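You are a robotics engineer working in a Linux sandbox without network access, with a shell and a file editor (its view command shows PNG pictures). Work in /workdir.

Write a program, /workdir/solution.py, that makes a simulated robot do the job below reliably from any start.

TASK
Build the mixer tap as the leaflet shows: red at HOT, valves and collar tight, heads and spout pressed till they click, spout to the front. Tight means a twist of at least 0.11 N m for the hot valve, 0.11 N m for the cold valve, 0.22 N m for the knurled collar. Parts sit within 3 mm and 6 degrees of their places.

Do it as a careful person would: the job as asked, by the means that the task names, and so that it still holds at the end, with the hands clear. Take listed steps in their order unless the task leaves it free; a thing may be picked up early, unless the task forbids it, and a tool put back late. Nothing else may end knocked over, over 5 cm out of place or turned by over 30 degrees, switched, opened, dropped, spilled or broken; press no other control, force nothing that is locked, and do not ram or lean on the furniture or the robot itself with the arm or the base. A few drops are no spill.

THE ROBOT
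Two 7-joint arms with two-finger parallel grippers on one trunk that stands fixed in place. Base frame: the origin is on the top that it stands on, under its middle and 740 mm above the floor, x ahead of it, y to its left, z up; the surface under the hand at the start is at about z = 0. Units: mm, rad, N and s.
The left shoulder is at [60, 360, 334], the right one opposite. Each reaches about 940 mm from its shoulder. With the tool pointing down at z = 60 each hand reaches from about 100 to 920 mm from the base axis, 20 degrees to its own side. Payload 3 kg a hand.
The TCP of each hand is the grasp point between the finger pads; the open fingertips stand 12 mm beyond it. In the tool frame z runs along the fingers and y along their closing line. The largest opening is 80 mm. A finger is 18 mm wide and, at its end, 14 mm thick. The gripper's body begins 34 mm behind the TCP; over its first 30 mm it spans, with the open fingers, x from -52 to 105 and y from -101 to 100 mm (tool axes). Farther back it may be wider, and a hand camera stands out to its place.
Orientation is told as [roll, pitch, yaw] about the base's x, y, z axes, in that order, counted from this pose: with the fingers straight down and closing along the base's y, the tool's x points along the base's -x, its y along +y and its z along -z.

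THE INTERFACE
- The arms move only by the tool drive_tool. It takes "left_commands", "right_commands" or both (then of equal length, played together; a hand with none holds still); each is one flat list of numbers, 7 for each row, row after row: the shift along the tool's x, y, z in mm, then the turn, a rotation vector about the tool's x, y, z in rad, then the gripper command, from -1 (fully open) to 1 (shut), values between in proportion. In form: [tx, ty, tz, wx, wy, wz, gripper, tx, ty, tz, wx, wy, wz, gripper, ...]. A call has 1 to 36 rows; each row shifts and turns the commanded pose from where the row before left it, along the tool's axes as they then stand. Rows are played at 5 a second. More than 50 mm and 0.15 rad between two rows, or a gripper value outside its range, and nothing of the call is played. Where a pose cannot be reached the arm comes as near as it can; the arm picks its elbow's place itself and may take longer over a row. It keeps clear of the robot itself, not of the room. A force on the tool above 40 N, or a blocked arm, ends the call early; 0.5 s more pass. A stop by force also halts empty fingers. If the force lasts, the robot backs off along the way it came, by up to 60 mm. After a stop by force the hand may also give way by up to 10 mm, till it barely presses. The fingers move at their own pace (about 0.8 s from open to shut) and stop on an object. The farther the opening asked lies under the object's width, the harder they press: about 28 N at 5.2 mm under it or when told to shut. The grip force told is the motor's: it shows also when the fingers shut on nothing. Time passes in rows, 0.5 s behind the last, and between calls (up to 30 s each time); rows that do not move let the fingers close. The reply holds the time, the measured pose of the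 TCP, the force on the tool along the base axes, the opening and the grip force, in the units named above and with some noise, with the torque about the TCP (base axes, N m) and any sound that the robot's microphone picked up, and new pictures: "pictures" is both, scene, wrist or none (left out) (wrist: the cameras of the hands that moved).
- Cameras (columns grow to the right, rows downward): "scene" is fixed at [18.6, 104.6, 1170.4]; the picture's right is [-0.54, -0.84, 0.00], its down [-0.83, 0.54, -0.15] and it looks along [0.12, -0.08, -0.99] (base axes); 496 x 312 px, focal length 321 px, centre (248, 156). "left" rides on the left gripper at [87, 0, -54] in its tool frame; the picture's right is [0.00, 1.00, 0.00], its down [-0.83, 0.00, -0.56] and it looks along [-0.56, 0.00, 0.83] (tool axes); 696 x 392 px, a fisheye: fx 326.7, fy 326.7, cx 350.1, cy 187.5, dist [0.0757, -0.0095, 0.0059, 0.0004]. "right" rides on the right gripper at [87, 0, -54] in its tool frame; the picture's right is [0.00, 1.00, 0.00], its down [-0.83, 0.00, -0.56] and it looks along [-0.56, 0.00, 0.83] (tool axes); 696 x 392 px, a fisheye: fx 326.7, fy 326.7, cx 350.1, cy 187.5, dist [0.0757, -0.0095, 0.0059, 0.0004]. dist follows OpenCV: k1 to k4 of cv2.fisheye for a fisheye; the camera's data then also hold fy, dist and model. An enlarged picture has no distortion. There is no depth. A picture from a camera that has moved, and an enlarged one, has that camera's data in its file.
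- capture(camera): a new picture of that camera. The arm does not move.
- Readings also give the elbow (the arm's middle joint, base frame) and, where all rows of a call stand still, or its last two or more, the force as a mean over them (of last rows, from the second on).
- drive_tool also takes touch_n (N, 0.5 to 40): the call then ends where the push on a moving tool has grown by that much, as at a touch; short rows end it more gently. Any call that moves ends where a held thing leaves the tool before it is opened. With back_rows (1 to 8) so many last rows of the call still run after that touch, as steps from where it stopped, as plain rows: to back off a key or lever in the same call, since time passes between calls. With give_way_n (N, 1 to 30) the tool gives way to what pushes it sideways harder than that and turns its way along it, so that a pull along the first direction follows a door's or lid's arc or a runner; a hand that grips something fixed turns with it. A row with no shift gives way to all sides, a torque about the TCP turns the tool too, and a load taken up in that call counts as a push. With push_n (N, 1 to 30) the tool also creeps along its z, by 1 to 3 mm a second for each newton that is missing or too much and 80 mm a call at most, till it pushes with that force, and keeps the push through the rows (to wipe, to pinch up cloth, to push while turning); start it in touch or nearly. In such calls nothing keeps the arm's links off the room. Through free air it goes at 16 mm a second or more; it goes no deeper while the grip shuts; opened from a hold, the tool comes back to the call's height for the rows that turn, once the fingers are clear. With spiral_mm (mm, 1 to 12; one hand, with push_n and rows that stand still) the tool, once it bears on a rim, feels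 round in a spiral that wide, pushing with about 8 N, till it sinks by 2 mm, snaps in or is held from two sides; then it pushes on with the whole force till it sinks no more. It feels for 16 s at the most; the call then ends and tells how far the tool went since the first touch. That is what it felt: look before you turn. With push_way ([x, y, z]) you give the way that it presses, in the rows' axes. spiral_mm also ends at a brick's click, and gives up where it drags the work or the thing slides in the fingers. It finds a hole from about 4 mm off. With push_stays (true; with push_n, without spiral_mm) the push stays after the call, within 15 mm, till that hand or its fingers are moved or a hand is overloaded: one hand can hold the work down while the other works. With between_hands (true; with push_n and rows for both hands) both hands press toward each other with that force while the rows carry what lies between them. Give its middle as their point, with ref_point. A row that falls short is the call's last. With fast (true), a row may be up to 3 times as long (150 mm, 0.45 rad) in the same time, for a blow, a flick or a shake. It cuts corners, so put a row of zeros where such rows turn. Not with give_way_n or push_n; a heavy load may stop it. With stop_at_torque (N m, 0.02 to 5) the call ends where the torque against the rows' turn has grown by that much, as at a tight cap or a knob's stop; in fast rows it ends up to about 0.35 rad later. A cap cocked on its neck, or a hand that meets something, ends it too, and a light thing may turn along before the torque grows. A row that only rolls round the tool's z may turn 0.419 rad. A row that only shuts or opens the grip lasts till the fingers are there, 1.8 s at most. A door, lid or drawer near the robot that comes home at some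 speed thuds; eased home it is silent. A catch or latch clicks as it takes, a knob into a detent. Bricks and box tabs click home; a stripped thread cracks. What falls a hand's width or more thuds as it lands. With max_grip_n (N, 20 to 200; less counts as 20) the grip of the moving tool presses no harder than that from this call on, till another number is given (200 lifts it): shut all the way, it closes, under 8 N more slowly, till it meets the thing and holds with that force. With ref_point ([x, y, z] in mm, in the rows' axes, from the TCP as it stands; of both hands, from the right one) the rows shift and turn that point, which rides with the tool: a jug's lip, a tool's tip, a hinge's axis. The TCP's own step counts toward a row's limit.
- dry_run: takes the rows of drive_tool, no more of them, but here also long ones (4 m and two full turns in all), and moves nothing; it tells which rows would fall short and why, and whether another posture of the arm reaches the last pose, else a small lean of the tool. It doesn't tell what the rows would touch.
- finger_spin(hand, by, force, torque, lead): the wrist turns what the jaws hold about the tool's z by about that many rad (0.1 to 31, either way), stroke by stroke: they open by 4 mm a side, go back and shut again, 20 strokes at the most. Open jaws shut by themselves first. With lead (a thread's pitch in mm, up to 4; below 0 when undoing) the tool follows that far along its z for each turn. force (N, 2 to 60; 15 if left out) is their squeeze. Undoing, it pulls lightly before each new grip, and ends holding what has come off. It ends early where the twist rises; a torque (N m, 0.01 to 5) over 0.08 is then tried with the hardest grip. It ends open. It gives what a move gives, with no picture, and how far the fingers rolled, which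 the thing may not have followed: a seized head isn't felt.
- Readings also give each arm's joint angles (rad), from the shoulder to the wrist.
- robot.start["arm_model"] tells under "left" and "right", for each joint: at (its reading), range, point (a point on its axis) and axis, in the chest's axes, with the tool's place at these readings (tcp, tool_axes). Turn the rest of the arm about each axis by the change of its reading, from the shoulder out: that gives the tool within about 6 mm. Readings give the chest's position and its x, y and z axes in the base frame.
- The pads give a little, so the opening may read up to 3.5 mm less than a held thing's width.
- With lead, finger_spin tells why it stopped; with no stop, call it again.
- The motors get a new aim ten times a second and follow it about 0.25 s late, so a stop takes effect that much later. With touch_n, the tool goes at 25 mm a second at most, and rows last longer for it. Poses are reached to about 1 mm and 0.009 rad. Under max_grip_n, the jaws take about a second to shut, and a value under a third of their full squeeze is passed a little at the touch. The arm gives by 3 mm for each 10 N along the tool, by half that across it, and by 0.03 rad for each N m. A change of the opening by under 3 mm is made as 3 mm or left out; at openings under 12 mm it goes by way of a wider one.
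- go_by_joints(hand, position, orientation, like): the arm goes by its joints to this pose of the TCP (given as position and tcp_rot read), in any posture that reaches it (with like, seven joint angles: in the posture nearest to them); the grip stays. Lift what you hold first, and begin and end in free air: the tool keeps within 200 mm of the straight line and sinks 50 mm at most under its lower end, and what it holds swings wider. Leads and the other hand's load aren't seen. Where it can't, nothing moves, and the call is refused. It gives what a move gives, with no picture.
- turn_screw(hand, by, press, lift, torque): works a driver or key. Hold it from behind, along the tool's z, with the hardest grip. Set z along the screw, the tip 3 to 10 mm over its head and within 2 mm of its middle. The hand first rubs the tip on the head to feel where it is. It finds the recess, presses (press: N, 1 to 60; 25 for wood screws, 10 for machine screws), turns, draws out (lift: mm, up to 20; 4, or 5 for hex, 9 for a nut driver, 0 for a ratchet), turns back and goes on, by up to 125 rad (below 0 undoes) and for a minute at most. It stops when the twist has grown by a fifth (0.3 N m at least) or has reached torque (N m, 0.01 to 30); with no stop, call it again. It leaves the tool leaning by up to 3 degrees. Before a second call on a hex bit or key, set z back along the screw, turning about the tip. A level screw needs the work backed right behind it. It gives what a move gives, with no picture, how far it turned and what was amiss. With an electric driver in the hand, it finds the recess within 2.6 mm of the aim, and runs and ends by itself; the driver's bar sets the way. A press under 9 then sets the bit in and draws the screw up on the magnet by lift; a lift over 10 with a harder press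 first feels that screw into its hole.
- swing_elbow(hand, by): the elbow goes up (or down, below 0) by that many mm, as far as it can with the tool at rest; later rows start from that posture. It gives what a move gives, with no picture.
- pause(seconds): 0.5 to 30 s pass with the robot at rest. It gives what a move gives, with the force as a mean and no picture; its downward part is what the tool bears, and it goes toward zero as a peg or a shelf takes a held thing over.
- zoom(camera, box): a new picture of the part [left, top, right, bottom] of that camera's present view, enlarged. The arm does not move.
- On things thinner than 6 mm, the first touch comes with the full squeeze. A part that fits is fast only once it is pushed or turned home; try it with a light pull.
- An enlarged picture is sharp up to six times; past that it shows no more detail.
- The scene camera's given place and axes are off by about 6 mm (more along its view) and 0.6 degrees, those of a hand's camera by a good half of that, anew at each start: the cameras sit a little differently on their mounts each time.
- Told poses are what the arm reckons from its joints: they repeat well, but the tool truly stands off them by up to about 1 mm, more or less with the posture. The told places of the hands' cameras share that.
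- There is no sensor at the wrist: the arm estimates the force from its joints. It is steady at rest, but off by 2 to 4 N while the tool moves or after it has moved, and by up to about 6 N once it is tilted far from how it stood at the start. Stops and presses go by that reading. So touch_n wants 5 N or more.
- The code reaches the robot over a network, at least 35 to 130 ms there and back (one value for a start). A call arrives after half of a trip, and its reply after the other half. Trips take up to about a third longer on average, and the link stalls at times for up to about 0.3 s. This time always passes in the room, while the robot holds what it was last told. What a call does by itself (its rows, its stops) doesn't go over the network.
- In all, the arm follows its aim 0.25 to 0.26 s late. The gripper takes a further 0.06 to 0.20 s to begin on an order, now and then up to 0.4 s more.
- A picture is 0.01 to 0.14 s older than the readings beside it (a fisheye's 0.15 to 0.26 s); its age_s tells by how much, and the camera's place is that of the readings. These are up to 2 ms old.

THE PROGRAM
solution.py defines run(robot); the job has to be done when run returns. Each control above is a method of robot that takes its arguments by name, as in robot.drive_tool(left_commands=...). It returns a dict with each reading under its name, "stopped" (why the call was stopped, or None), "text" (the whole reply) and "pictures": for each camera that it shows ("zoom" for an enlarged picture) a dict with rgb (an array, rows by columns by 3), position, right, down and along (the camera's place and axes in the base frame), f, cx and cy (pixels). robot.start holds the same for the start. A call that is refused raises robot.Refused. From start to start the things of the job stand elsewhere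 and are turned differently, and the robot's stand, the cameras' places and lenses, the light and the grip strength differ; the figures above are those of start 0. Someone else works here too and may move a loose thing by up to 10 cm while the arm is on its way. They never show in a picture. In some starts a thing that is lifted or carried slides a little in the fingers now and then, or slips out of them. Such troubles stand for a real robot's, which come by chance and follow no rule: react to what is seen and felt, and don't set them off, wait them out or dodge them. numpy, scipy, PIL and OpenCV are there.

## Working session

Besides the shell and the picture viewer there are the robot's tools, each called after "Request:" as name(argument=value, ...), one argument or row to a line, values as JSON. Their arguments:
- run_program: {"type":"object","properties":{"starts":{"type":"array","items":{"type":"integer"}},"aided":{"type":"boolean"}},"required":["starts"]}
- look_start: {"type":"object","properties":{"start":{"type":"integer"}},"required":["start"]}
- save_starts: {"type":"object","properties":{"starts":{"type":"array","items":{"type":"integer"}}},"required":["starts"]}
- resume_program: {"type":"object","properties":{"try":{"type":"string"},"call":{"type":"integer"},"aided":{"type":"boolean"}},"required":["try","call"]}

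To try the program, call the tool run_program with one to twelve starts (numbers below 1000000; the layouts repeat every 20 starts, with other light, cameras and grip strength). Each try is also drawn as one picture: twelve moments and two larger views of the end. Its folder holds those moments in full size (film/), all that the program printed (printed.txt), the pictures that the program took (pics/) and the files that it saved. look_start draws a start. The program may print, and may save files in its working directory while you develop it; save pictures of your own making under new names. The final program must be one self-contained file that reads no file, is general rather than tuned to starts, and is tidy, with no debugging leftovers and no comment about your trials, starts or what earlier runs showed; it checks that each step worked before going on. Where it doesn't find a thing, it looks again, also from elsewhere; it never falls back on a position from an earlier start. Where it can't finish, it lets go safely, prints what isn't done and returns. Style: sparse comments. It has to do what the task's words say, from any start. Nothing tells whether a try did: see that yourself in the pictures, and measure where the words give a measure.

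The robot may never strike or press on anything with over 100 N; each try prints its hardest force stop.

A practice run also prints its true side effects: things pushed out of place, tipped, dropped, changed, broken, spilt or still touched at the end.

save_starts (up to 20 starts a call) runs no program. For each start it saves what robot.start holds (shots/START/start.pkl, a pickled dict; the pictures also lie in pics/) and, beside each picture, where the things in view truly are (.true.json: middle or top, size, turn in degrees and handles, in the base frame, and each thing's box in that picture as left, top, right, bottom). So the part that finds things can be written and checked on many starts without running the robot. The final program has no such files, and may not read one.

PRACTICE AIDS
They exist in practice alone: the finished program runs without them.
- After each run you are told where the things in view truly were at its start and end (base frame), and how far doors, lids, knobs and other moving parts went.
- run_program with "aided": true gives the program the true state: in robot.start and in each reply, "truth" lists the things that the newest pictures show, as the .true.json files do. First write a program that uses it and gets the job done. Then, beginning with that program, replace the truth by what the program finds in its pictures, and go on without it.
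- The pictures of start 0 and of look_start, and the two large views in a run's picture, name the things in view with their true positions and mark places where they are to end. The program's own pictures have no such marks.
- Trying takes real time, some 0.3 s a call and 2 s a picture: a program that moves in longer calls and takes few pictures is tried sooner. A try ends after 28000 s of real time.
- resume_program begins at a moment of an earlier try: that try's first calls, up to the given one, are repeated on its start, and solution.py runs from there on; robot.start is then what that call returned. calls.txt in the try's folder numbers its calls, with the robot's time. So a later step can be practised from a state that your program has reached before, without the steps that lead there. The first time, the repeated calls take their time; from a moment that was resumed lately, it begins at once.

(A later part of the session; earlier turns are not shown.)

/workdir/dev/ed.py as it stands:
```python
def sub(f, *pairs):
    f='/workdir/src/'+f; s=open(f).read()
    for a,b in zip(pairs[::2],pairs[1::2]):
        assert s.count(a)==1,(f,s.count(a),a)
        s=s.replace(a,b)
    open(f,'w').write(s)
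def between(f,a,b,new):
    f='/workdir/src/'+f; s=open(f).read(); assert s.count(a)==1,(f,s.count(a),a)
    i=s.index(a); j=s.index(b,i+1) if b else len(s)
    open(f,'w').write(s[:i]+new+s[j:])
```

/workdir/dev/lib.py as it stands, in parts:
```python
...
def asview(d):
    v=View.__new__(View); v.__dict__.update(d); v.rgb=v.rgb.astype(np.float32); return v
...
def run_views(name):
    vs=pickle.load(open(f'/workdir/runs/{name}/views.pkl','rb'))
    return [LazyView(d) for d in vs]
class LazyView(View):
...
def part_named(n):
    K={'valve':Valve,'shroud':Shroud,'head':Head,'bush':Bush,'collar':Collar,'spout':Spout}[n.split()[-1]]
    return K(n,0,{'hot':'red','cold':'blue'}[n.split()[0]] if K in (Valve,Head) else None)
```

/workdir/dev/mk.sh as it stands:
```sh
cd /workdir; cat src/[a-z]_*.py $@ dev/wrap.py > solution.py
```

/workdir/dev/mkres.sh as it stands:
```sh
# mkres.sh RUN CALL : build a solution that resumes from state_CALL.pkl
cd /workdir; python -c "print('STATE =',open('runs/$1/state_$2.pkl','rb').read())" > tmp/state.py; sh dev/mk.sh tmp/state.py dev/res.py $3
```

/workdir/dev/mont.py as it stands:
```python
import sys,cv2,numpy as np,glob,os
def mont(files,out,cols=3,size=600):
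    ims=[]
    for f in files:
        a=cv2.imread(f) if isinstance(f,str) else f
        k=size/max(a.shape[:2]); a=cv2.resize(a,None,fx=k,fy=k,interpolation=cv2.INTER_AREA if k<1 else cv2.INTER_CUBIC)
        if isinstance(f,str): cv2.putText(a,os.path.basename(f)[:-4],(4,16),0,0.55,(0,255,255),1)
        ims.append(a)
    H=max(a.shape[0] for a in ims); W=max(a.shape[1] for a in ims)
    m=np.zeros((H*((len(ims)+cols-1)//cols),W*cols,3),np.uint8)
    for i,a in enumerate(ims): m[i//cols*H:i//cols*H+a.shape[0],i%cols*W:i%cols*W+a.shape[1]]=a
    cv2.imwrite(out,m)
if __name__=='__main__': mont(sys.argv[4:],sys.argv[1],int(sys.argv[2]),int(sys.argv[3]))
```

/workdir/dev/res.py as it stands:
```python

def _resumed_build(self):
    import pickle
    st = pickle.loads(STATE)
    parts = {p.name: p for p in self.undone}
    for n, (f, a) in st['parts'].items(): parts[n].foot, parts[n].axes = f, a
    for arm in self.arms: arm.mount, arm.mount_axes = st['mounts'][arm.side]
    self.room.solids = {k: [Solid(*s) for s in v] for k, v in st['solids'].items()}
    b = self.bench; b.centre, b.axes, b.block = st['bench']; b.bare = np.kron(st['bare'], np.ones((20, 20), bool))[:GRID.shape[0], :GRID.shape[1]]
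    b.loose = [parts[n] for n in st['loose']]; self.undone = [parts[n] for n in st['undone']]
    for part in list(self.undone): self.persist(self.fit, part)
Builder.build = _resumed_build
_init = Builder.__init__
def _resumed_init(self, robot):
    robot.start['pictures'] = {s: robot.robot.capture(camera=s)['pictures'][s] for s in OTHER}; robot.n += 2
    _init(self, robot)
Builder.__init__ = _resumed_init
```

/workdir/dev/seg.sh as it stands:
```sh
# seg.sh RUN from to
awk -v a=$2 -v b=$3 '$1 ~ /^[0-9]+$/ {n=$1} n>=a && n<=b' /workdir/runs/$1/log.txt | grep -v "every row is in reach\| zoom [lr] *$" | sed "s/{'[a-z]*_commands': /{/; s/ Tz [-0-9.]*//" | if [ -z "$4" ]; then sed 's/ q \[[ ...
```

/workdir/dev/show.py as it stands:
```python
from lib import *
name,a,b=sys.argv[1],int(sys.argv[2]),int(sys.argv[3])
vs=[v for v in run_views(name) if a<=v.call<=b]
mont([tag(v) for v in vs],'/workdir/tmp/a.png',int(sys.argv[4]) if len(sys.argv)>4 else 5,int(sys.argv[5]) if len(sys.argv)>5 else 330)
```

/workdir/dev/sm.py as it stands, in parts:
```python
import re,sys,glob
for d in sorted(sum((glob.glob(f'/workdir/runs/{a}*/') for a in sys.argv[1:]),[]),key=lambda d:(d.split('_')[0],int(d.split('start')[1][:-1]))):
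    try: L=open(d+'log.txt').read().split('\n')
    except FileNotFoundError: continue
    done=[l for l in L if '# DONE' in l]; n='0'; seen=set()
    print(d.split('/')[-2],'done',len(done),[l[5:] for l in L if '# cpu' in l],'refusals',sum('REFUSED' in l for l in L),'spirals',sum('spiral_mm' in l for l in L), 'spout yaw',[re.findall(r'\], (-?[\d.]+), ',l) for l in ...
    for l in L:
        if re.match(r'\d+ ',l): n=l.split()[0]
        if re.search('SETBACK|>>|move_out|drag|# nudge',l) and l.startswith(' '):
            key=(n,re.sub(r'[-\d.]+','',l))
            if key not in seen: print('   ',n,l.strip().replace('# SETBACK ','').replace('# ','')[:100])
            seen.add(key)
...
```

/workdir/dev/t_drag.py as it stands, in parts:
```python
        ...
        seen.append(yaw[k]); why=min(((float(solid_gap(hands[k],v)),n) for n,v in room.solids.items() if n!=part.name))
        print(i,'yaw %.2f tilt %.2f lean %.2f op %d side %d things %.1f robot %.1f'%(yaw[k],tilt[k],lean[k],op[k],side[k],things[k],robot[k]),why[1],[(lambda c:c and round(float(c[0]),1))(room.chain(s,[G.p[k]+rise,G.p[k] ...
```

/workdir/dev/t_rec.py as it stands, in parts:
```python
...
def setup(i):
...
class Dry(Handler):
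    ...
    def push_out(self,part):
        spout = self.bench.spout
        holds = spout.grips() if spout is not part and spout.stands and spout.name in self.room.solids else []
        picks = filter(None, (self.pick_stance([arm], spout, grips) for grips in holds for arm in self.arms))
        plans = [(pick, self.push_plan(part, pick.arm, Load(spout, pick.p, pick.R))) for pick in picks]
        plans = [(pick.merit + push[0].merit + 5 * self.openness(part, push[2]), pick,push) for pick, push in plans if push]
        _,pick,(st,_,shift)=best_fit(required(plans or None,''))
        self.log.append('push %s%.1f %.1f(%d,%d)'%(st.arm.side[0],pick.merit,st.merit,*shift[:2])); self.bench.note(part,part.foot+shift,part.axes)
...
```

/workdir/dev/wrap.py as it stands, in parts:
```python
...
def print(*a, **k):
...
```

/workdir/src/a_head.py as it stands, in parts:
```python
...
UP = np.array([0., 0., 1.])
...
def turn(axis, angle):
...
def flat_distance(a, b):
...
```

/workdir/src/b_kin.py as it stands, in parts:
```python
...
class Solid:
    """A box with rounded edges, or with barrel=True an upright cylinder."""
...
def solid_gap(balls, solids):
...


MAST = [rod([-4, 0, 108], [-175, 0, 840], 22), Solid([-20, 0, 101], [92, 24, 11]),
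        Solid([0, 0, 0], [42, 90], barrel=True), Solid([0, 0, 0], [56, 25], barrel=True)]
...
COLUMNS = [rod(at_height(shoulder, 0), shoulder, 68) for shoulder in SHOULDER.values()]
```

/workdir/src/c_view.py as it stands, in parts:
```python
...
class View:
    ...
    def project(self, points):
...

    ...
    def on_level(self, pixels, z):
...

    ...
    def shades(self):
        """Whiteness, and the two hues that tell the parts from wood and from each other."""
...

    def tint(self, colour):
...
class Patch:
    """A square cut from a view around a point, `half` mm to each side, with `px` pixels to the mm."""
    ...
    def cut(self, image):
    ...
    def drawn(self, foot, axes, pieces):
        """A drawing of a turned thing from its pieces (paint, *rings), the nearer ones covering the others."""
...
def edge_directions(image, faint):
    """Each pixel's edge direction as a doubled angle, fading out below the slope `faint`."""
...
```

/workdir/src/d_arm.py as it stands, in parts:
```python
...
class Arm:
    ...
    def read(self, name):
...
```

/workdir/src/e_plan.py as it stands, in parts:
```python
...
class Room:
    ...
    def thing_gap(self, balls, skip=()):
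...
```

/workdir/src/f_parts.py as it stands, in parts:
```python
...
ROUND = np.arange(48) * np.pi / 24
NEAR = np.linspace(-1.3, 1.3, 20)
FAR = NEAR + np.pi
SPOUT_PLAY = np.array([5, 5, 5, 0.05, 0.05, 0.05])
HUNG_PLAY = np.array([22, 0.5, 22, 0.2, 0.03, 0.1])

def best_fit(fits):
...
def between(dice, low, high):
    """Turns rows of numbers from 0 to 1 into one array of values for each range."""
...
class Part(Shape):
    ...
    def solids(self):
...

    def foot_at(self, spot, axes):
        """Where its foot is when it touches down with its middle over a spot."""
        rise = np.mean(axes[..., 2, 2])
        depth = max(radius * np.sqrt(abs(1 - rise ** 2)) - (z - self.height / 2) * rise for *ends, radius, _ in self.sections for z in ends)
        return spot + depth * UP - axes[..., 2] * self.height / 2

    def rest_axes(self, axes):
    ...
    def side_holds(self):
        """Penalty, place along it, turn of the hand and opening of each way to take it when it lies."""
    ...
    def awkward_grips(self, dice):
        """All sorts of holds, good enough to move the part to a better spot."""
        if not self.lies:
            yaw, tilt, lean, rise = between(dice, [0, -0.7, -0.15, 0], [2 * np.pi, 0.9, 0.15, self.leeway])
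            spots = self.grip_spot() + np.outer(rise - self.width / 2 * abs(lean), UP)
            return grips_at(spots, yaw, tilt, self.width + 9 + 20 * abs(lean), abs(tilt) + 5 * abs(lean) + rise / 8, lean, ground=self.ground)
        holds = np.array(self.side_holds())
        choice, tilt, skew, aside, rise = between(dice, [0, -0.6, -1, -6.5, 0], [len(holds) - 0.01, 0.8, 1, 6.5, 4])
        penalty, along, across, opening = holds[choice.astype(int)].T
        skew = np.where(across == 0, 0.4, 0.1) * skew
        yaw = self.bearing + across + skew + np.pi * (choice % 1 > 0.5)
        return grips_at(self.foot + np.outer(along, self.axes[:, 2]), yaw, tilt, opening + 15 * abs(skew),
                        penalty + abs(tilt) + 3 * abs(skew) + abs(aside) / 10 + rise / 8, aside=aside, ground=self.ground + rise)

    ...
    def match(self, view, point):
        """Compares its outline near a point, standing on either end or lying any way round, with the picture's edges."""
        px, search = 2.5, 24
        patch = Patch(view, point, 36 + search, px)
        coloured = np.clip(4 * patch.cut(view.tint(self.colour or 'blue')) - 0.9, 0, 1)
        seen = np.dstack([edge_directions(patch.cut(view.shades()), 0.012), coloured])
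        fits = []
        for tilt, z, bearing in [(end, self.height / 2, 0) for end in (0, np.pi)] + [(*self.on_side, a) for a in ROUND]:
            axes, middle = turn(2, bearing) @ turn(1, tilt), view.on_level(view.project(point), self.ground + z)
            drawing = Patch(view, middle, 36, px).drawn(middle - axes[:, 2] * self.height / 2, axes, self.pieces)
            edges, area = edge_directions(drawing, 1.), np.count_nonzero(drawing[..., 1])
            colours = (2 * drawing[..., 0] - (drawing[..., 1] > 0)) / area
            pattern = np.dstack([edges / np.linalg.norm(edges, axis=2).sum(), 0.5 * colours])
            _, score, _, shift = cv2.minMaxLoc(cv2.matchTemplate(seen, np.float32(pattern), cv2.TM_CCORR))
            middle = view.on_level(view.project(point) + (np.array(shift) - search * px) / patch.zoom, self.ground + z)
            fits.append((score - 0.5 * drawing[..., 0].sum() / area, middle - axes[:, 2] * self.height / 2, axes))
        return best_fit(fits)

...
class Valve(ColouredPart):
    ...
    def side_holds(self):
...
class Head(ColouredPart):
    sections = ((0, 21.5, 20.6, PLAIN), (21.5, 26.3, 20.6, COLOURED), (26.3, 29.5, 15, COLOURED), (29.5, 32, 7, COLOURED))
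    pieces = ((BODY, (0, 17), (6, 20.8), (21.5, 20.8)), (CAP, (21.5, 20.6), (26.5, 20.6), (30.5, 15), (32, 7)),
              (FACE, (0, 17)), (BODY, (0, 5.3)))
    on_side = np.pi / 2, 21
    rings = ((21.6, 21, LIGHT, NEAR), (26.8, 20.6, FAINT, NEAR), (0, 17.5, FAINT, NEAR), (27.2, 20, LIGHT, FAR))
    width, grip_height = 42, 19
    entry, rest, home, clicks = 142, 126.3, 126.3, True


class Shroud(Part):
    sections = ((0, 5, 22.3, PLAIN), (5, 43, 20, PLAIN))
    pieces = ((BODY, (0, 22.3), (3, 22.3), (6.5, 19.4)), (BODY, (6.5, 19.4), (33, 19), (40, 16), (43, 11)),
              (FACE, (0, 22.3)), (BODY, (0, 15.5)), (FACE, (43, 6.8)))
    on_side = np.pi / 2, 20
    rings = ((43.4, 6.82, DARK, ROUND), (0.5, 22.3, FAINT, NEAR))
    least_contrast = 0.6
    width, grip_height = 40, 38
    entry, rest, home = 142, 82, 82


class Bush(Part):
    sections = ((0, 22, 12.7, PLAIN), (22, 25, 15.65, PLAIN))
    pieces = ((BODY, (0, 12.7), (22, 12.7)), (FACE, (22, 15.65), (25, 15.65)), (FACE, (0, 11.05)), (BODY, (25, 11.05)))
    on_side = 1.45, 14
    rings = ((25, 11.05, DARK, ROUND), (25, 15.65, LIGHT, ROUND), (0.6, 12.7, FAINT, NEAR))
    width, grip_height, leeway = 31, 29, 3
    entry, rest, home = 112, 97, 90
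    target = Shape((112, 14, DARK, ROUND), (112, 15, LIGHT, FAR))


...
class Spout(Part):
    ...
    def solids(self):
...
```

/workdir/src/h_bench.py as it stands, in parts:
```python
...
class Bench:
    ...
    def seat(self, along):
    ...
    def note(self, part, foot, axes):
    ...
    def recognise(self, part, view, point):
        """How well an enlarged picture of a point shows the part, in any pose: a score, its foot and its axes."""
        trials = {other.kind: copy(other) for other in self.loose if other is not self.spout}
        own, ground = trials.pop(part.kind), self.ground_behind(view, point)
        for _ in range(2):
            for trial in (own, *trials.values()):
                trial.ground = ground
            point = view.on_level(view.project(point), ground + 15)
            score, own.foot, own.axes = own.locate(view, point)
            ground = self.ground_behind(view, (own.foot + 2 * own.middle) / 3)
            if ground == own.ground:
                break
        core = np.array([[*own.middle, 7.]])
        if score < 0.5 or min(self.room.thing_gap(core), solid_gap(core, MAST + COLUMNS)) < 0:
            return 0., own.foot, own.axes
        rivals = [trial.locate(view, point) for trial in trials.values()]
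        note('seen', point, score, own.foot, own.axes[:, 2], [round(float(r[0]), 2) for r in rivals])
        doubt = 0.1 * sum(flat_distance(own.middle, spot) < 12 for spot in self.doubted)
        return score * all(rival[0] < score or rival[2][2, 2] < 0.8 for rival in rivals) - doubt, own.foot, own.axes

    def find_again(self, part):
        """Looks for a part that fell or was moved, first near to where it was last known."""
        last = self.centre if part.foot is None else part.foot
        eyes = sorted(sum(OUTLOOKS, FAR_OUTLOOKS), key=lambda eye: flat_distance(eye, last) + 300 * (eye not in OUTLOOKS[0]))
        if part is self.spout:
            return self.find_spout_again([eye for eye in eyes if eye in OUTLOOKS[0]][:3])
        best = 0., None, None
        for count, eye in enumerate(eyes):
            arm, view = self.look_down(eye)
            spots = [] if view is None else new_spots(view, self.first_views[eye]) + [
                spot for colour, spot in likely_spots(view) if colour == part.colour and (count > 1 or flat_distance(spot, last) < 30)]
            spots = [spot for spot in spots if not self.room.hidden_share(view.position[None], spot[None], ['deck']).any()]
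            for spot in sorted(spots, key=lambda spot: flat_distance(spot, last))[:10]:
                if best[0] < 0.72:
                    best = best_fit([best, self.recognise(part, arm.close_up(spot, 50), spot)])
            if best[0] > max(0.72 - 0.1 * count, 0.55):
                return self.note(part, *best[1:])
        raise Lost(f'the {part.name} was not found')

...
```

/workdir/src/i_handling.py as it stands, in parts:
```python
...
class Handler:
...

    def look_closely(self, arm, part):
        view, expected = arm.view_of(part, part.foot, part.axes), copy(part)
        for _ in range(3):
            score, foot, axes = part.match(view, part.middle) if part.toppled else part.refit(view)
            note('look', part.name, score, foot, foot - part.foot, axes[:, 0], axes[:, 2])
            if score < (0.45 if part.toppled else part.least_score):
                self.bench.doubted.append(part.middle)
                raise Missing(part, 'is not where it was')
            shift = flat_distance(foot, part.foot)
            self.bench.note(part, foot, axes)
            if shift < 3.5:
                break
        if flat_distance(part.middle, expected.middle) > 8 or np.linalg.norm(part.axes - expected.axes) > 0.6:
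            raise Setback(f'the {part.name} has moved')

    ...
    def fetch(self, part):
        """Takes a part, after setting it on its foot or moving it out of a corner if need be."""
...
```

```bash
cd /workdir && python dev/sm.py 047 | cut -c1-150
```

```text
047_start50 done 9 ['cpu 89.27'] refusals 1 spirals 0 spout yaw [['-90.0']]
    260 move_out cold valve -1.36
    463 the cold shroud is not where it was
    563 jump<travel<take_up go_by r  831.0 [ heard: thud stopped (right hand): the held thing left the tool; the commanded po
    563 the cold head slipped out of the fingers
    572 move_out cold head -0.24
    591 move_out cold head -0.13
    608 the cold head slipped out of the fingers
    619 move_out cold head -0.14
047_start51 done 9 ['cpu 152.2'] refusals 1 spirals 1 spout yaw [['-90.0']]
    259 move_out hot valve -1.2
047_start52 done 9 ['cpu 90.53'] refusals 2 spirals 3 spout yaw [['-90.0']]
    380 the hot shroud slipped out of the fingers
    576 move_out collar -1.84
047_start53 done 9 ['cpu 65.51'] refusals 3 spirals 0 spout yaw [['-90.0']]
047_start54 done 9 ['cpu 103.33'] refusals 0 spirals 0 spout yaw [['-90.0']]
    232 move_out cold valve -0.77
    275 the cold valve is not where it was
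    282 move_out cold valve -0.1
    308 the cold valve slipped out of the fingers
    449 move_out hot shroud -1.33
    682 the collar slipped out of the fingers
047_start55 done 9 ['cpu 146.22'] refusals 0 spirals 0 spout yaw [['-90.0']]
    218 move_out cold valve -1.45
    395 the hot shroud is not where it was
    497 the hot head slipped out of the fingers
    507 no free way for the right arm
047_start56 done 9 ['cpu 134.82'] refusals 1 spirals 0 spout yaw [['-90.0']]
    260 the hot valve was not between the fingers
    476 no free way for the right arm
    477 no free way for the right arm
047_start57 done 9 ['cpu 70.09'] refusals 1 spirals 1 spout yaw [['-90.0']]
047_start59 done 9 ['cpu 127.51'] refusals 3 spirals 2 spout yaw [['-89.0']]
    273 move_out hot valve -1.13
    536 the hot head slipped out of the fingers
047_start60 done 7 ['cpu 674.65'] refusals 2 spirals 0 spout yaw []
    470 the cold shroud slipped out of the fingers
    504 move_out cold shroud -0.7
    677 move_out collar -2.7
    697 jump<travel<take_up go_by l  1035.0  heard: thud stopped (left hand): the held thing left the tool; the commanded pos
    697 the collar slipped out of the fingers
    729 move_out collar -0.28
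    735 the collar is not where it was
    890 the collar is out of reach
    971 move_out collar -3.51
    977 the collar is not where it was
    1026 move_out collar -2.93
    1031 the collar has moved
    1031 move_out collar -1.62
    1041 the collar is not where it was
    1099 move_out collar -4.03
    1107 the collar has moved
    1107 the collar is out of reach
    1180 no room behind the collar
    1191 move_out collar -3.73
    1200 the collar has moved
    1200 move_out collar -0.62
    1207 the collar is not where it was
    1267 move_out collar -3.28
    1277 the collar has moved
    1277 >> Stopped: the collar has moved. Not fitted: collar, spout.
047_start61 done 9 ['cpu 72.82'] refusals 0 spirals 1 spout yaw [['-90.0']]
    399 the hot shroud slipped out of the fingers
047_start68 done 9 ['cpu 212.23'] refusals 0 spirals 1 spout yaw [['-90.0']]
    265 move_out cold valve -2.67
    271 no room at the cold valve
    271 move_out cold valve -3.1
    307 the cold valve has moved
    465 the hot shroud slipped out of the fingers
    562 jump<travel<take_up go_by r  817.9 [ heard: thud stopped (right hand): the held thing left the tool; the commanded po
    562 the hot head slipped out of the fingers
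    570 move_out hot head -0.03
    596 move_out hot head -0.11
    612 jump<travel<take_up go_by r  894.2 [ heard: thud stopped (right hand): the held thing left the tool; the commanded po
    612 the hot head slipped out of the fingers
    620 move_out hot head -0.08
    646 move_out hot head -0.43
    694 the hot head slipped out of the fingers
    903 move_out collar -1.47
    925 jump<travel<take_up go_by l  1437.5  heard: thud stopped (left hand): the held thing left the tool; the commanded pos
    925 the collar slipped out of the fingers
    933 move_out collar -0.1
    956 move_out collar -0.46
```

```bash
cd /workdir && W=150 sh dev/seg.sh 047_start60 695 980 | grep "#\|thud" | uniq | head -40; python dev/show.py 047_start60 697 790 8 210
```

```text
697 jump<travel<take_up go_by l  1035.0 [366.2, 336.6, 188.9] [0.007, 0.653, -0.6] F [0.0, -0.3, -1.0] w 0.0 heard: thud stopped (left hand): the held
   # SETBACK the collar slipped out of the fingers
   # seen [130. 798.  15.] 0.64 [119.03 818.06  21.  ] [-0.79 -0.61  0.  ] []
   # ===== collar -0.28
   # move_out collar -0.28
   # look collar 0.37 [157.59 805.46  21.  ] [ 38.56 -12.59   0.  ] [ 0.  0. -1.] [0. 1. 0.]
   # SETBACK the collar is not where it was
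   # seen [132. 800.  15.] 0.63 [119.45 818.16  21.  ] [-0.79 -0.61  0.  ] []
   # seen [333.28 328.37  15.  ] 0.54 [362.02 350.75  21.  ] [-0.99 -0.13  0.  ] []
   # seen [ 53.13 276.87  15.  ] 0.54 [ 57.18 284.84  21.  ] [-0.13 -0.99  0.  ] []
   # seen [ 51.03 278.81  15.  ] 0.56 [ 55.51 285.63  21.  ] [-0.13 -0.99  0.  ] []
   # seen [ 24. 274.  15.] 0.56 [  5.44 294.67  21.  ] [-0.13 -0.99  0.  ] []
   # ===== collar None
   # SETBACK the collar is out of reach
   # seen [ 53.13 276.87  15.  ] 0.55 [ 56.78 285.23  21.  ] [-0.13 -0.99  0.  ] []
   # seen [ 53.12 441.12  15.  ] 0.54 [ 57.97 432.36  21.  ] [-0.13  0.99  0.  ] []
   # seen [ 266. -194.   15.] 0.57 [ 258.37 -180.38   21.  ] [0.13 0.99 0.  ] []
   # seen [  53.04 -278.95   15.  ] 0.5 [  56.74 -285.7    21.  ] [-0.13  0.99  0.  ] []
   # ===== collar None
   # move_out collar -3.51
   # look collar 0.43 [ 245.23 -105.28   20.  ] [-13.14  75.1   -1.  ] [-1.  0. -0.] [ 0.  0. -1.]
   # SETBACK the collar is not where it was
```

View /workdir/tmp/a.png

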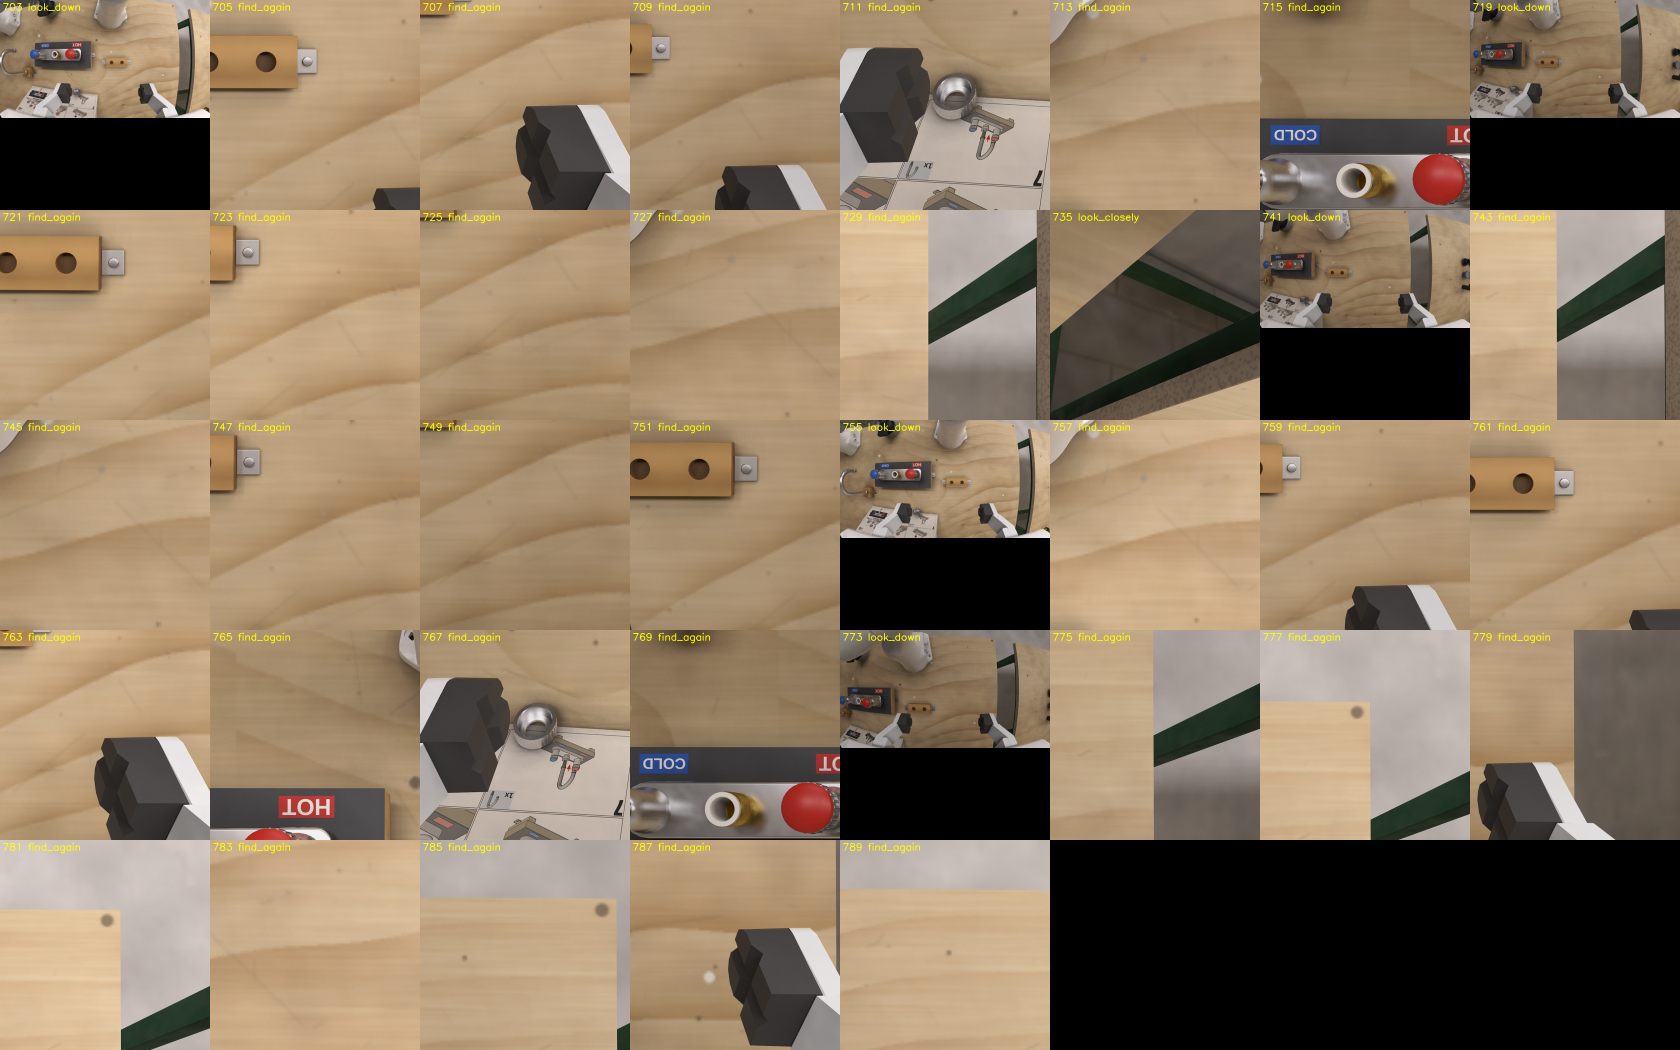

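```bash
cd /workdir/dev && cat > t_lean.py <<'EOF'
from lib import *
import time
def match(self, view, point, poses):
    px, search = 2.5, 24
    patch = Patch(view, point, 36 + search, px)
    coloured = np.clip(4 * patch.cut(view.tint(self.colour or 'blue')) - 0.9, 0, 1)
    seen = np.dstack([edge_directions(patch.cut(view.shades()), 0.012), coloured])
    fits = []
    for tilt, bearing in poses:
        axes=turn(2, bearing) @ turn(1, tilt); z=(self.foot_at(0*UP,axes)+axes[:,2]*self.height/2)[2]
        middle = view.on_level(view.project(point), self.ground + z)
        drawing = Patch(view, middle, 36, px).drawn(middle - axes[:, 2] * self.height / 2, axes, self.pieces)
        edges, area = edge_directions(drawing, 1.), np.count_nonzero(drawing[..., 1])
        colours = (2 * drawing[..., 0] - (drawing[..., 1] > 0)) / area
        pattern = np.dstack([edges / np.linalg.norm(edges, axis=2).sum(), 0.5 * colours])
        _, score, _, shift = cv2.minMaxLoc(cv2.matchTemplate(seen, np.float32(pattern), cv2.TM_CCORR))
        middle = view.on_level(view.project(point) + (np.array(shift) - search * px) / patch.zoom, self.ground + z)
        fits.append((score - 0.5 * drawing[..., 0].sum() / area, middle, tilt, bearing))
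    return best_fit(fits)
LEAN=[(t,a) for t in (.35,.7,1.07,2.07,2.44,2.8) for a in ROUND[::2]]
rows=[]
for f in sorted(glob.glob('../runs/0[34]*/views.pkl')):
    run=f.split('/')[2]
    if run<'036': continue
    for v in run_views(run):
        if 'find_again' in v.who and v.dist is None and v.truth:
            T=v.truth; T=T['things'] if isinstance(T,dict) else T
            point=v.on_level(v.size/2,15)
            T=[t for t in T if t['name'].split()[-1] in ('shroud','head','bush','collar') and flat_distance(np.array(t['centre']),point)<28 and t['centre'][2]<60 and t['tilt']>10]
            if T or run=='047_start60' and v.call>700 and v.call%10==9:
                part=part_named(T[0]['name'] if T else 'collar'); vv=asview(dict(v.__dict__,rgb=v.rgb)); t0=time.time()
                a=match(part,vv,point,[(0,0),(np.pi,0)]+[(part.on_side[0],b) for b in ROUND]); b=match(part,vv,point,LEAN)
                if T: print(run,v.call,T[0]['name'][-6:],T[0]['tilt'],'flat %.2f'%a[0],(a[1]-T[0]['centre']).round(),round(a[2]*57.3),'lean %.2f'%b[0],(b[1]-T[0]['centre']).round(),round(b[2]*57.3),'%.1fs'%(time.time()-t0))
                else: rows.append((a[0],b[0]))
print(len(rows),np.sort(rows,0)[::-1][:8].T)
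EOF
python t_lean.py
```

```text
040_start5 478 p head 90 flat 0.81 [-0. -2. -0.] 90 lean 0.50 [-1. -1.  1.] 20 2.2s
040_start5 500 p head 180 flat 0.74 [-1. -1.  0.] 180 lean 0.66 [ 4. -4.  2.] 160 2.0s
041_start4 535 p head 90 flat 0.82 [-0.  1. -0.] 90 lean 0.50 [-17.  -3.   5.] 61 2.2s
043_start21 463 shroud 90 flat 0.66 [ 0. -2.  2.] 90 lean 0.52 [1. 4. 8.] 119 2.2s
043_start21 483 shroud 90 flat 0.59 [-1. -2.  2.] 90 lean 0.55 [-5.  4. 10.] 61 2.2s
047_start50 572 p head 90 flat 0.86 [-1.  1. -0.] 90 lean 0.53 [-11.  16.   5.] 40 2.1s
047_start50 619 p head 90 flat 0.85 [ 0.  1. -0.] 90 lean 0.51 [-16.  -6.   5.] 61 2.1s
047_start60 486 shroud 90 flat 0.71 [ 1. -2.  2.] 90 lean 0.53 [ 9.  0. 10.] 61 2.1s
047_start60 711 collar 127 flat 0.52 [  4.  -3. -12.] 180 lean 0.70 [-0. -1.  2.] 119 2.5s
047_start60 767 collar 127 flat 0.51 [  3.  -4. -12.] 180 lean 0.69 [-1. -1.  2.] 119 2.0s
047_start60 809 collar 127 flat 0.52 [  4.  -1. -12.] 180 lean 0.71 [-0. -1.  2.] 119 1.6s
047_start60 811 collar 127 flat 0.56 [  4.  -1. -12.] 180 lean 0.71 [-1. -1.  2.] 119 1.6s
047_start60 908 collar 127 flat 0.50 [  4.  -4. -12.] 180 lean 0.69 [-1. -1.  2.] 119 2.1s
047_start60 922 collar 127 flat 0.54 [  4.   0. -12.] 180 lean 0.71 [-0. -0.  2.] 119 2.1s
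047_start60 1022 collar 127 flat 0.55 [  3.  -1. -12.] 180 lean 0.72 [-1. -1.  2.] 119 2.0s
047_start60 1024 collar 127 flat 0.54 [  3.  -1. -12.] 180 lean 0.71 [-1. -1.  2.] 119 2.0s
047_start60 1137 collar 127 flat 0.55 [  4.  -0. -12.] 180 lean 0.71 [-1. -1.  2.] 119 1.7s
047_start60 1238 collar 127 flat 0.54 [  4.  -0. -12.] 180 lean 0.72 [-0. -1.  2.] 119 1.7s
047_start60 1261 collar 127 flat 0.47 [ 13. -46.  -0.] 90 lean 0.56 [-0. -5.  2.] 119 1.6s
047_start68 570 p head 89 flat 0.84 [ 0.  0. -0.] 90 lean 0.40 [-1.  1.  2.] 119 1.5s
047_start68 620 p head 90 flat 0.84 [-0.  1. -0.] 90 lean 0.37 [-1. -2. -3.] 160 1.7s
047_start68 933 collar 180 flat 0.76 [0. 1. 0.] 180 lean 0.71 [-1. -1.  7.] 160 2.1s
23 [[0.67 0.65 0.63 0.53 0.5  0.49 0.47 0.46]
 [0.48 0.46 0.45 0.43 0.42 0.41 0.4  0.4 ]]
```

```bash
cd /workdir/dev && cat > t_lean2.py <<'EOF'
from lib import *
import time
if not os.path.exists('../data/lean.pkl'):
    out=[]
    for f in sorted(glob.glob('../runs/0[234]*/views.pkl')):
        run=f.split('/')[2]
        if run<'025': continue
        for d in pickle.load(open(f,'rb')):
            v=LazyView(dict(d))
            if ('find_again' in v.who or 'look_closely' in v.who) and v.dist is None and v.truth:
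                T=v.truth; T=T['things'] if isinstance(T,dict) else T
                point=v.on_level(v.size/2,18)
                near=[t for t in T if flat_distance(np.array(t['centre']),point)<70 and t['centre'][2]<60]
                T=[t for t in near if t['name'].split()[-1] in ('shroud','head','bush','collar') and flat_distance(np.array(t['centre']),point)<24 and t['tilt']>10]
                if T or not near and 'find_again' in v.who and (run!='047_start60' or v.call%4==1): out.append((run,d,T[0] if T else None))
    pickle.dump(out,open('../data/lean.pkl','wb'))
D=pickle.load(open('../data/lean.pkl','rb'))
def match(self, view, point, poses):
    px, search = 2.5, 24
    patch = Patch(view, point, 36 + search, px)
    coloured = np.clip(4 * patch.cut(view.tint(self.colour or 'blue')) - 0.9, 0, 1)
    seen = np.dstack([edge_directions(patch.cut(view.shades()), 0.012), coloured])
    fits = [[],[],[]]
    for tilt, bearing in poses:
        axes=turn(2, bearing) @ turn(1, tilt); z=(self.foot_at(0*UP,axes)+axes[:,2]*self.height/2)[2]
        middle = view.on_level(view.project(point), self.ground + z)
        drawing = Patch(view, middle, 36, px).drawn(middle - axes[:, 2] * self.height / 2, axes, self.pieces)
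        e0, area = edge_directions(drawing, 1.), np.count_nonzero(drawing[..., 1])
        colours = (2 * drawing[..., 0] - (drawing[..., 1] > 0)) / area
        main=e0.sum((0,1))/np.linalg.norm(e0,axis=2).sum()
        for k,edges in enumerate((e0,e0*np.exp(-1.2*e0@main)[...,None],e0*np.exp(-2*e0@main)[...,None])):
            pattern = np.dstack([edges / np.linalg.norm(edges, axis=2).sum(), 0.5 * colours])
            _, score, _, shift = cv2.minMaxLoc(cv2.matchTemplate(seen, np.float32(pattern), cv2.TM_CCORR))
            m = view.on_level(view.project(point) + (np.array(shift) - search * px) / patch.zoom, self.ground + z)
            fits[k].append((score - 0.5 * drawing[..., 0].sum() / area, m, tilt, bearing))
    return [best_fit(f) for f in fits]
LEAN=[(t,a) for t in (.35,.7,1.07,2.07,2.44,2.8) for a in ROUND[::2]]
rows=[]
for i,(run,d,T) in enumerate(D):
    v=LazyView(dict(d)); vv=asview(dict(v.__dict__,rgb=v.rgb)); point=v.on_level(v.size/2,18)
    if T and run=='047_start60' and v.call>800: continue
    part=part_named(T['name'] if T else ('collar','collar','shroud','bush')[i%4])
    r=match(part,vv,point,[(0,0),(np.pi,0)]+[(part.on_side[0],b) for b in ROUND]+(LEAN if T and 100<T['tilt']<170 else []))
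    if T: print(run,v.call,T['name'][-6:],T['tilt'],*['%.2f/%d/%d'%(a[0],flat_distance(a[1],np.array(T['centre'])),a[2]*57.3) for a in r])
    else: rows.append([a[0] for a in r])
print(len(rows),np.sort(rows,0)[::-1][:12].T)
EOF
python t_lean2.py
```

```text
Still running in the background as job /tmp/bash_jobs.1000/d2f4d121a15c (pid 15342).
```

```bash
J=/tmp/bash_jobs.1000/d2f4d121a15c; for i in $(seq 110); do [ -f $J/rc ] && break; sleep 5; done; cat $J/rc; cat $J/stdout | tail -70; tail -3 $J/stderr; ls -la /workdir/data/lean.pkl
```

```text
0
033_start12 488 shroud 90 0.55/1/90 0.55/1/90 0.55/1/90
033_start12 518 shroud 180 0.87/1/180 0.87/1/180 0.87/1/180
033_start12 549 shroud 90 0.78/0/90 0.78/0/90 0.78/0/90
033_start12 806 t bush 180 0.75/1/180 0.75/1/180 0.75/1/180
033_start19 528 shroud 90 0.74/2/90 0.74/2/90 0.74/2/90
033_start19 535 shroud 90 0.75/8/90 0.75/8/90 0.75/8/90
033_start19 618 shroud 90 0.71/0/90 0.71/0/90 0.71/0/90
033_start19 629 shroud 90 0.71/0/90 0.71/0/90 0.71/0/90
033_start19 652 shroud 90 0.64/10/90 0.64/10/90 0.64/10/90
033_start19 654 shroud 90 0.75/0/90 0.75/0/90 0.75/0/90
033_start2 502 shroud 90 0.76/0/90 0.76/0/90 0.76/0/90
033_start2 510 shroud 90 0.70/3/90 0.70/3/90 0.70/3/90
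033_start2 546 shroud 90 0.66/1/90 0.66/1/90 0.66/1/90
033_start2 554 shroud 90 0.74/1/90 0.74/1/90 0.74/1/90
033_start2 564 shroud 90 0.59/5/90 0.59/5/90 0.59/5/90
033_start2 580 shroud 90 0.72/2/90 0.72/2/90 0.72/2/90
033_start2 584 shroud 90 0.74/1/90 0.74/1/90 0.74/1/90
033_start2 667 p head 180 0.73/0/180 0.73/0/180 0.73/0/180
033_start2 671 p head 180 0.71/0/180 0.71/0/180 0.71/0/180
033_start2 693 p head 89 0.85/0/90 0.85/0/90 0.85/0/90
033_start2 697 p head 89 0.84/0/90 0.84/0/90 0.84/0/90
033_start2 781 p head 90 0.81/0/90 0.81/0/90 0.81/0/90
033_start2 785 p head 90 0.80/1/90 0.80/1/90 0.80/1/90
033_start3 458 shroud 90 0.65/2/90 0.65/2/90 0.65/2/90
033_start3 472 shroud 90 0.61/6/90 0.61/6/90 0.61/6/90
033_start3 501 shroud 90 0.77/0/90 0.77/0/90 0.77/0/90
033_start3 515 shroud 90 0.67/2/90 0.67/2/90 0.67/2/90
033_start3 547 shroud 90 0.57/2/90 0.57/2/90 0.57/2/90
033_start3 551 shroud 90 0.64/3/90 0.64/3/90 0.64/3/90
033_start3 565 shroud 90 0.64/6/90 0.64/6/90 0.64/6/90
033_start3 646 shroud 90 0.66/1/90 0.66/1/90 0.66/1/90
033_start3 656 shroud 90 0.66/2/90 0.66/2/90 0.66/2/90
033_start7 520 p head 90 0.77/1/90 0.76/1/90 0.76/1/90
036_start0 656 p head 180 0.62/2/180 0.62/2/180 0.61/2/180
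036_start0 683 p head 90 0.86/1/90 0.86/1/90 0.86/1/90
036_start0 687 p head 90 0.90/0/90 0.90/0/90 0.90/0/90
040_start5 478 p head 90 0.82/2/90 0.82/2/90 0.82/2/90
040_start5 483 p head 90 0.78/1/90 0.78/1/90 0.78/1/90
040_start5 500 p head 180 0.74/1/180 0.73/1/180 0.73/1/180
040_start5 504 p head 180 0.68/0/180 0.68/0/180 0.68/0/180
040_start5 535 p head 90 0.88/3/90 0.88/3/90 0.88/3/90
040_start5 539 p head 90 0.83/1/90 0.82/1/90 0.82/1/90
041_start4 504 p head 89 0.91/3/90 0.91/3/90 0.91/3/90
041_start4 509 p head 89 0.85/2/90 0.85/2/90 0.84/2/90
041_start4 535 p head 90 0.81/1/90 0.81/1/90 0.81/1/90
041_start4 542 p head 90 0.83/3/90 0.83/3/90 0.83/3/90
043_start21 463 shroud 90 0.69/2/90 0.69/2/90 0.69/2/90
043_start21 483 shroud 90 0.62/2/90 0.62/2/90 0.62/2/90
043_start21 498 shroud 90 0.75/4/90 0.75/4/90 0.75/4/90
047_start50 572 p head 90 0.86/1/90 0.86/1/90 0.86/1/90
047_start50 576 p head 90 0.86/0/90 0.86/0/90 0.86/0/90
047_start50 597 p head 90 0.91/3/90 0.91/3/90 0.91/3/90
047_start50 619 p head 90 0.84/0/90 0.84/0/90 0.84/0/90
047_start50 625 p head 90 0.88/3/90 0.88/3/90 0.88/3/90
047_start60 486 shroud 90 0.71/1/90 0.71/1/90 0.71/1/90
047_start60 510 shroud 90 0.67/4/90 0.67/4/90 0.67/4/90
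047_start60 711 collar 127 0.70/1/118 0.70/1/118 0.70/1/118
047_start60 767 collar 127 0.70/0/118 0.70/0/118 0.70/0/118
047_start68 570 p head 89 0.85/0/90 0.85/0/90 0.85/0/90
047_start68 575 p head 89 0.84/1/90 0.84/1/90 0.84/1/90
047_start68 602 p head 89 0.82/0/90 0.81/0/90 0.81/0/90
047_start68 620 p head 90 0.85/0/90 0.85/0/90 0.85/0/90
047_start68 624 p head 90 0.62/0/90 0.62/0/90 0.61/0/90
047_start68 652 p head 90 0.92/2/90 0.92/2/90 0.92/2/90
047_start68 933 collar 180 0.74/0/180 0.74/0/180 0.74/0/180
047_start68 940 collar 180 0.71/2/0 0.71/2/0 0.70/2/0
047_start68 965 collar 90 0.67/2/90 0.67/2/90 0.67/2/90
468 [[0.83 0.8  0.68 0.67 0.67 0.66 0.66 0.65 0.64 0.64 0.63 0.63]
 [0.83 0.79 0.67 0.67 0.66 0.66 0.65 0.65 0.64 0.63 0.62 0.61]
 [0.82 0.79 0.67 0.66 0.66 0.65 0.65 0.64 0.64 0.62 0.61 0.61]]
-rw-r--r-- 1 agent agent 63935164 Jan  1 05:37 /workdir/data/lean.pkl
```

```bash
cd /workdir/dev && python - <<'EOF'
from ed import *
sub('f_parts.py',
'''        holds = np.array(self.side_holds())
        choice, tilt, skew, aside, rise = between(dice, [0, -0.6, -1, -6.5, 0], [len(holds) - 0.01, 0.8, 1, 6.5, 4])''',
'''        holds, highest = np.array(self.side_holds()), self.middle[2] - self.ground - 7
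        choice, tilt, skew, aside, rise = between(dice, [0, -0.6, -1, -8, 0], [len(holds) - 0.01, 0.8, 1, 8, highest])''',
'''standing on either end or lying any way round, with''','''standing on either end, lying or leaning any way round, with''',
'''        for tilt, z, bearing in [(end, self.height / 2, 0) for end in (0, np.pi)] + [(*self.on_side, a) for a in ROUND]:
            axes, middle = turn(2, bearing) @ turn(1, tilt), view.on_level(view.project(point), self.ground + z)
''','''        for tilt, bearing in [(0, 0), (np.pi, 0), *product([self.on_side], ROUND), *product(LEANS, ROUND[::2])]:
            axes = turn(2, bearing) @ turn(1, tilt)
            z = self.ground + self.depth(axes[2, 2])
            middle = view.on_level(view.project(point), z)
''',
'''/ patch.zoom, self.ground + z)
            fits.append((score - 0.5 * drawing[..., 0].sum() / area, middle - axes[:, 2] * self.height / 2, axes))''',
'''/ patch.zoom, z)
            score -= 0.5 * drawing[..., 0].sum() / area + 0.04 * (tilt in LEANS)
            fits.append((score, middle - axes[:, 2] * self.height / 2, axes))''',
'''    def foot_at(self, spot, axes):
        """Where its foot is when it touches down with its middle over a spot."""
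        rise = np.mean(axes[..., 2, 2])
        depth = max(radius * np.sqrt(abs(1 - rise ** 2)) - (z - self.height / 2) * rise for *ends, radius, _ in self.sections for z in ends)
        return spot + depth * UP - axes[..., 2] * self.height / 2
''','''    def depth(self, rise):
        """How far its lowest point lies under its middle, for a rise of its axis."""
        return max(radius * np.sqrt(abs(1 - rise ** 2)) - (z - self.height / 2) * rise for *ends, radius, _ in self.sections for z in ends)

    def foot_at(self, spot, axes):
        """Where its foot is when it touches down with its middle over a spot."""
        return spot + self.depth(np.mean(axes[..., 2, 2])) * UP - axes[..., 2] * self.height / 2
''',
'''FAR = NEAR + np.pi
''','''FAR = NEAR + np.pi
LEANS = 0.7, 1.07, 2.07, 2.44
''',
'''    on_side = np.pi / 2, 20
''','''    on_side = np.pi / 2
''','''on_side = 1.45, 14''','''on_side = 1.45''')
s=open('/workdir/src/f_parts.py').read().replace('on_side = np.pi / 2, 21','on_side = np.pi / 2'); open('/workdir/src/f_parts.py','w').write(s)
sub('h_bench.py','''min(self.room.thing_gap(core), solid_gap(core, MAST + COLUMNS)) < 0:''','''gap < 0:''',
'''        core = np.array([[*own.middle, 7.]])
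''','''        core = np.array([[*own.middle, 7.]])
        gap = min(self.room.thing_gap(core, ['leaflet']), self.room.thing_gap(core) + 10, solid_gap(core, MAST + COLUMNS))
''')
EOF
sed -i 's/5 \* self.openness(part, push\[2\]), pick,push)/5 * self.openness(part, push[2]), pick,push)/' t_rec.py
cat > t_l3.py <<'EOF'
from t_rec import *
room,b,parts=setup(0); H=Dry(room,b)
f=sorted(glob.glob('../runs/047_start60/state_7*.pkl'))[0]; st=pickle.load(open(f,'rb'))
print(room.solids['leaflet'][0].centre, st['solids']['leaflet'][0][0])
room.solids['leaflet']=[Solid(*s) for s in st['solids']['leaflet']]
for part in parts[:7]: b.note(part,b.seat(part.seat)+part.home*UP,np.eye(3))
b.loose=parts[7:]; col=parts[7]; del room.solids[col.name]
v=[v for v in run_views('047_start60') if v.call==711][0]; vv=asview(dict(v.__dict__,rgb=v.rgb))
s,foot,axes=b.recognise(col,vv,v.on_level(v.size/2,15)); print(s,foot,axes[:,2])
for rep in range(3):
    b.note(col,foot,axes); H.log=[]; t=time.time(); print(room.thing_gap(np.array([[*col.middle,0]]),[col.name]))
    try: H.fetch(col)
    except Setback as e: H.log.append('FAIL')
    print(*H.log,time.time()-t)
EOF
timeout 550 python t_l3.py
```

```text
[580.79  73.85 118.93] [583.05  75.07 118.93]
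0.6641485905647277 [473.25 177.49  28.45] [ 0.85 -0.23 -0.48]
13.049216739723235
l-2.0>None r-2.0>None l-2.9>None r-2.7>None l-3.0>None r-3.0>None r-3.3>-0.7(553,-294) r-0.1>-0.2(563,-288) r-0.4>-0.2(515,-374) FAIL 31.439095973968506
13.049216739723235
r-3.4>-0.7(277,-316) r-0.1>-0.3(385,-325) r-1.3>-0.2(319,-315) take 10.801838636398315
13.049216739723235
l-4.0>None r-3.6>-0.6(482,-338) r-0.1>-0.2(437,-301) r-0.4>-0.1(459,-309) take 11.574820280075073
```

```bash
cd /workdir && ls runs/047_start60/state_[67]* | tr '\n' ' '; sh dev/mkres.sh 047_start60 699
```

```text
runs/047_start60/state_632.pkl runs/047_start60/state_677.pkl runs/047_start60/state_699.pkl runs/047_start60/state_735.pkl 
```

Request:
resume_program(
  try="047_start60",
  call=699,
  aided=true,
)

```text
start 60: the program ran to its end; ended at 1809 s after 486 calls; force stops 0; side effects: none; picture: runs/048_start60/film.png
truly, at the start (base frame, mm): valve shroud middle [186.0, 77.0, 22.0], turned -69.0 degrees; spout bush middle [125.0, 192.0, 13.0], turned 69.0 degrees; hot valve middle [384.0, 489.0, 11.0], turned -19.0 degrees; hot tap head middle [366.0, -278.0, 16.0], turned 123.0 degrees; cold valve middle [315.0, 363.0, 33.0], turned -90.0 degrees; cold tap head middle [250.0, -230.0, 16.0], turned 176.0 degrees; knurled collar middle [193.0, 5.0, 10.0], turned -77.0 degrees; swan neck spout middle [317.0, -150.0, 115.0], turned -90.0 degrees; leaflet middle [578.0, 73.0, 133.0], turned -93.0 degrees
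truly, at the end (base frame, mm): valve shroud middle [275.0, 191.0, 104.0], turned 139.0 degrees; valve shroud middle [448.0, 575.0, 20.0], turned -165.0 degrees; spout bush middle [275.0, 100.0, 103.0], turned 53.0 degrees; hot tap head middle [275.0, 190.0, 143.0], turned 168.0 degrees; cold valve middle [275.0, 10.0, 113.0], turned -104.0 degrees; cold tap head middle [275.0, 10.0, 143.0], turned 115.0 degrees; knurled collar middle [500.0, 450.0, 10.0], turned 88.0 degrees; swan neck spout middle [316.0, -151.0, 121.0], turned -89.0 degrees
Stopped: the collar slipped out of the fingers. Not fitted: collar, spout.
```

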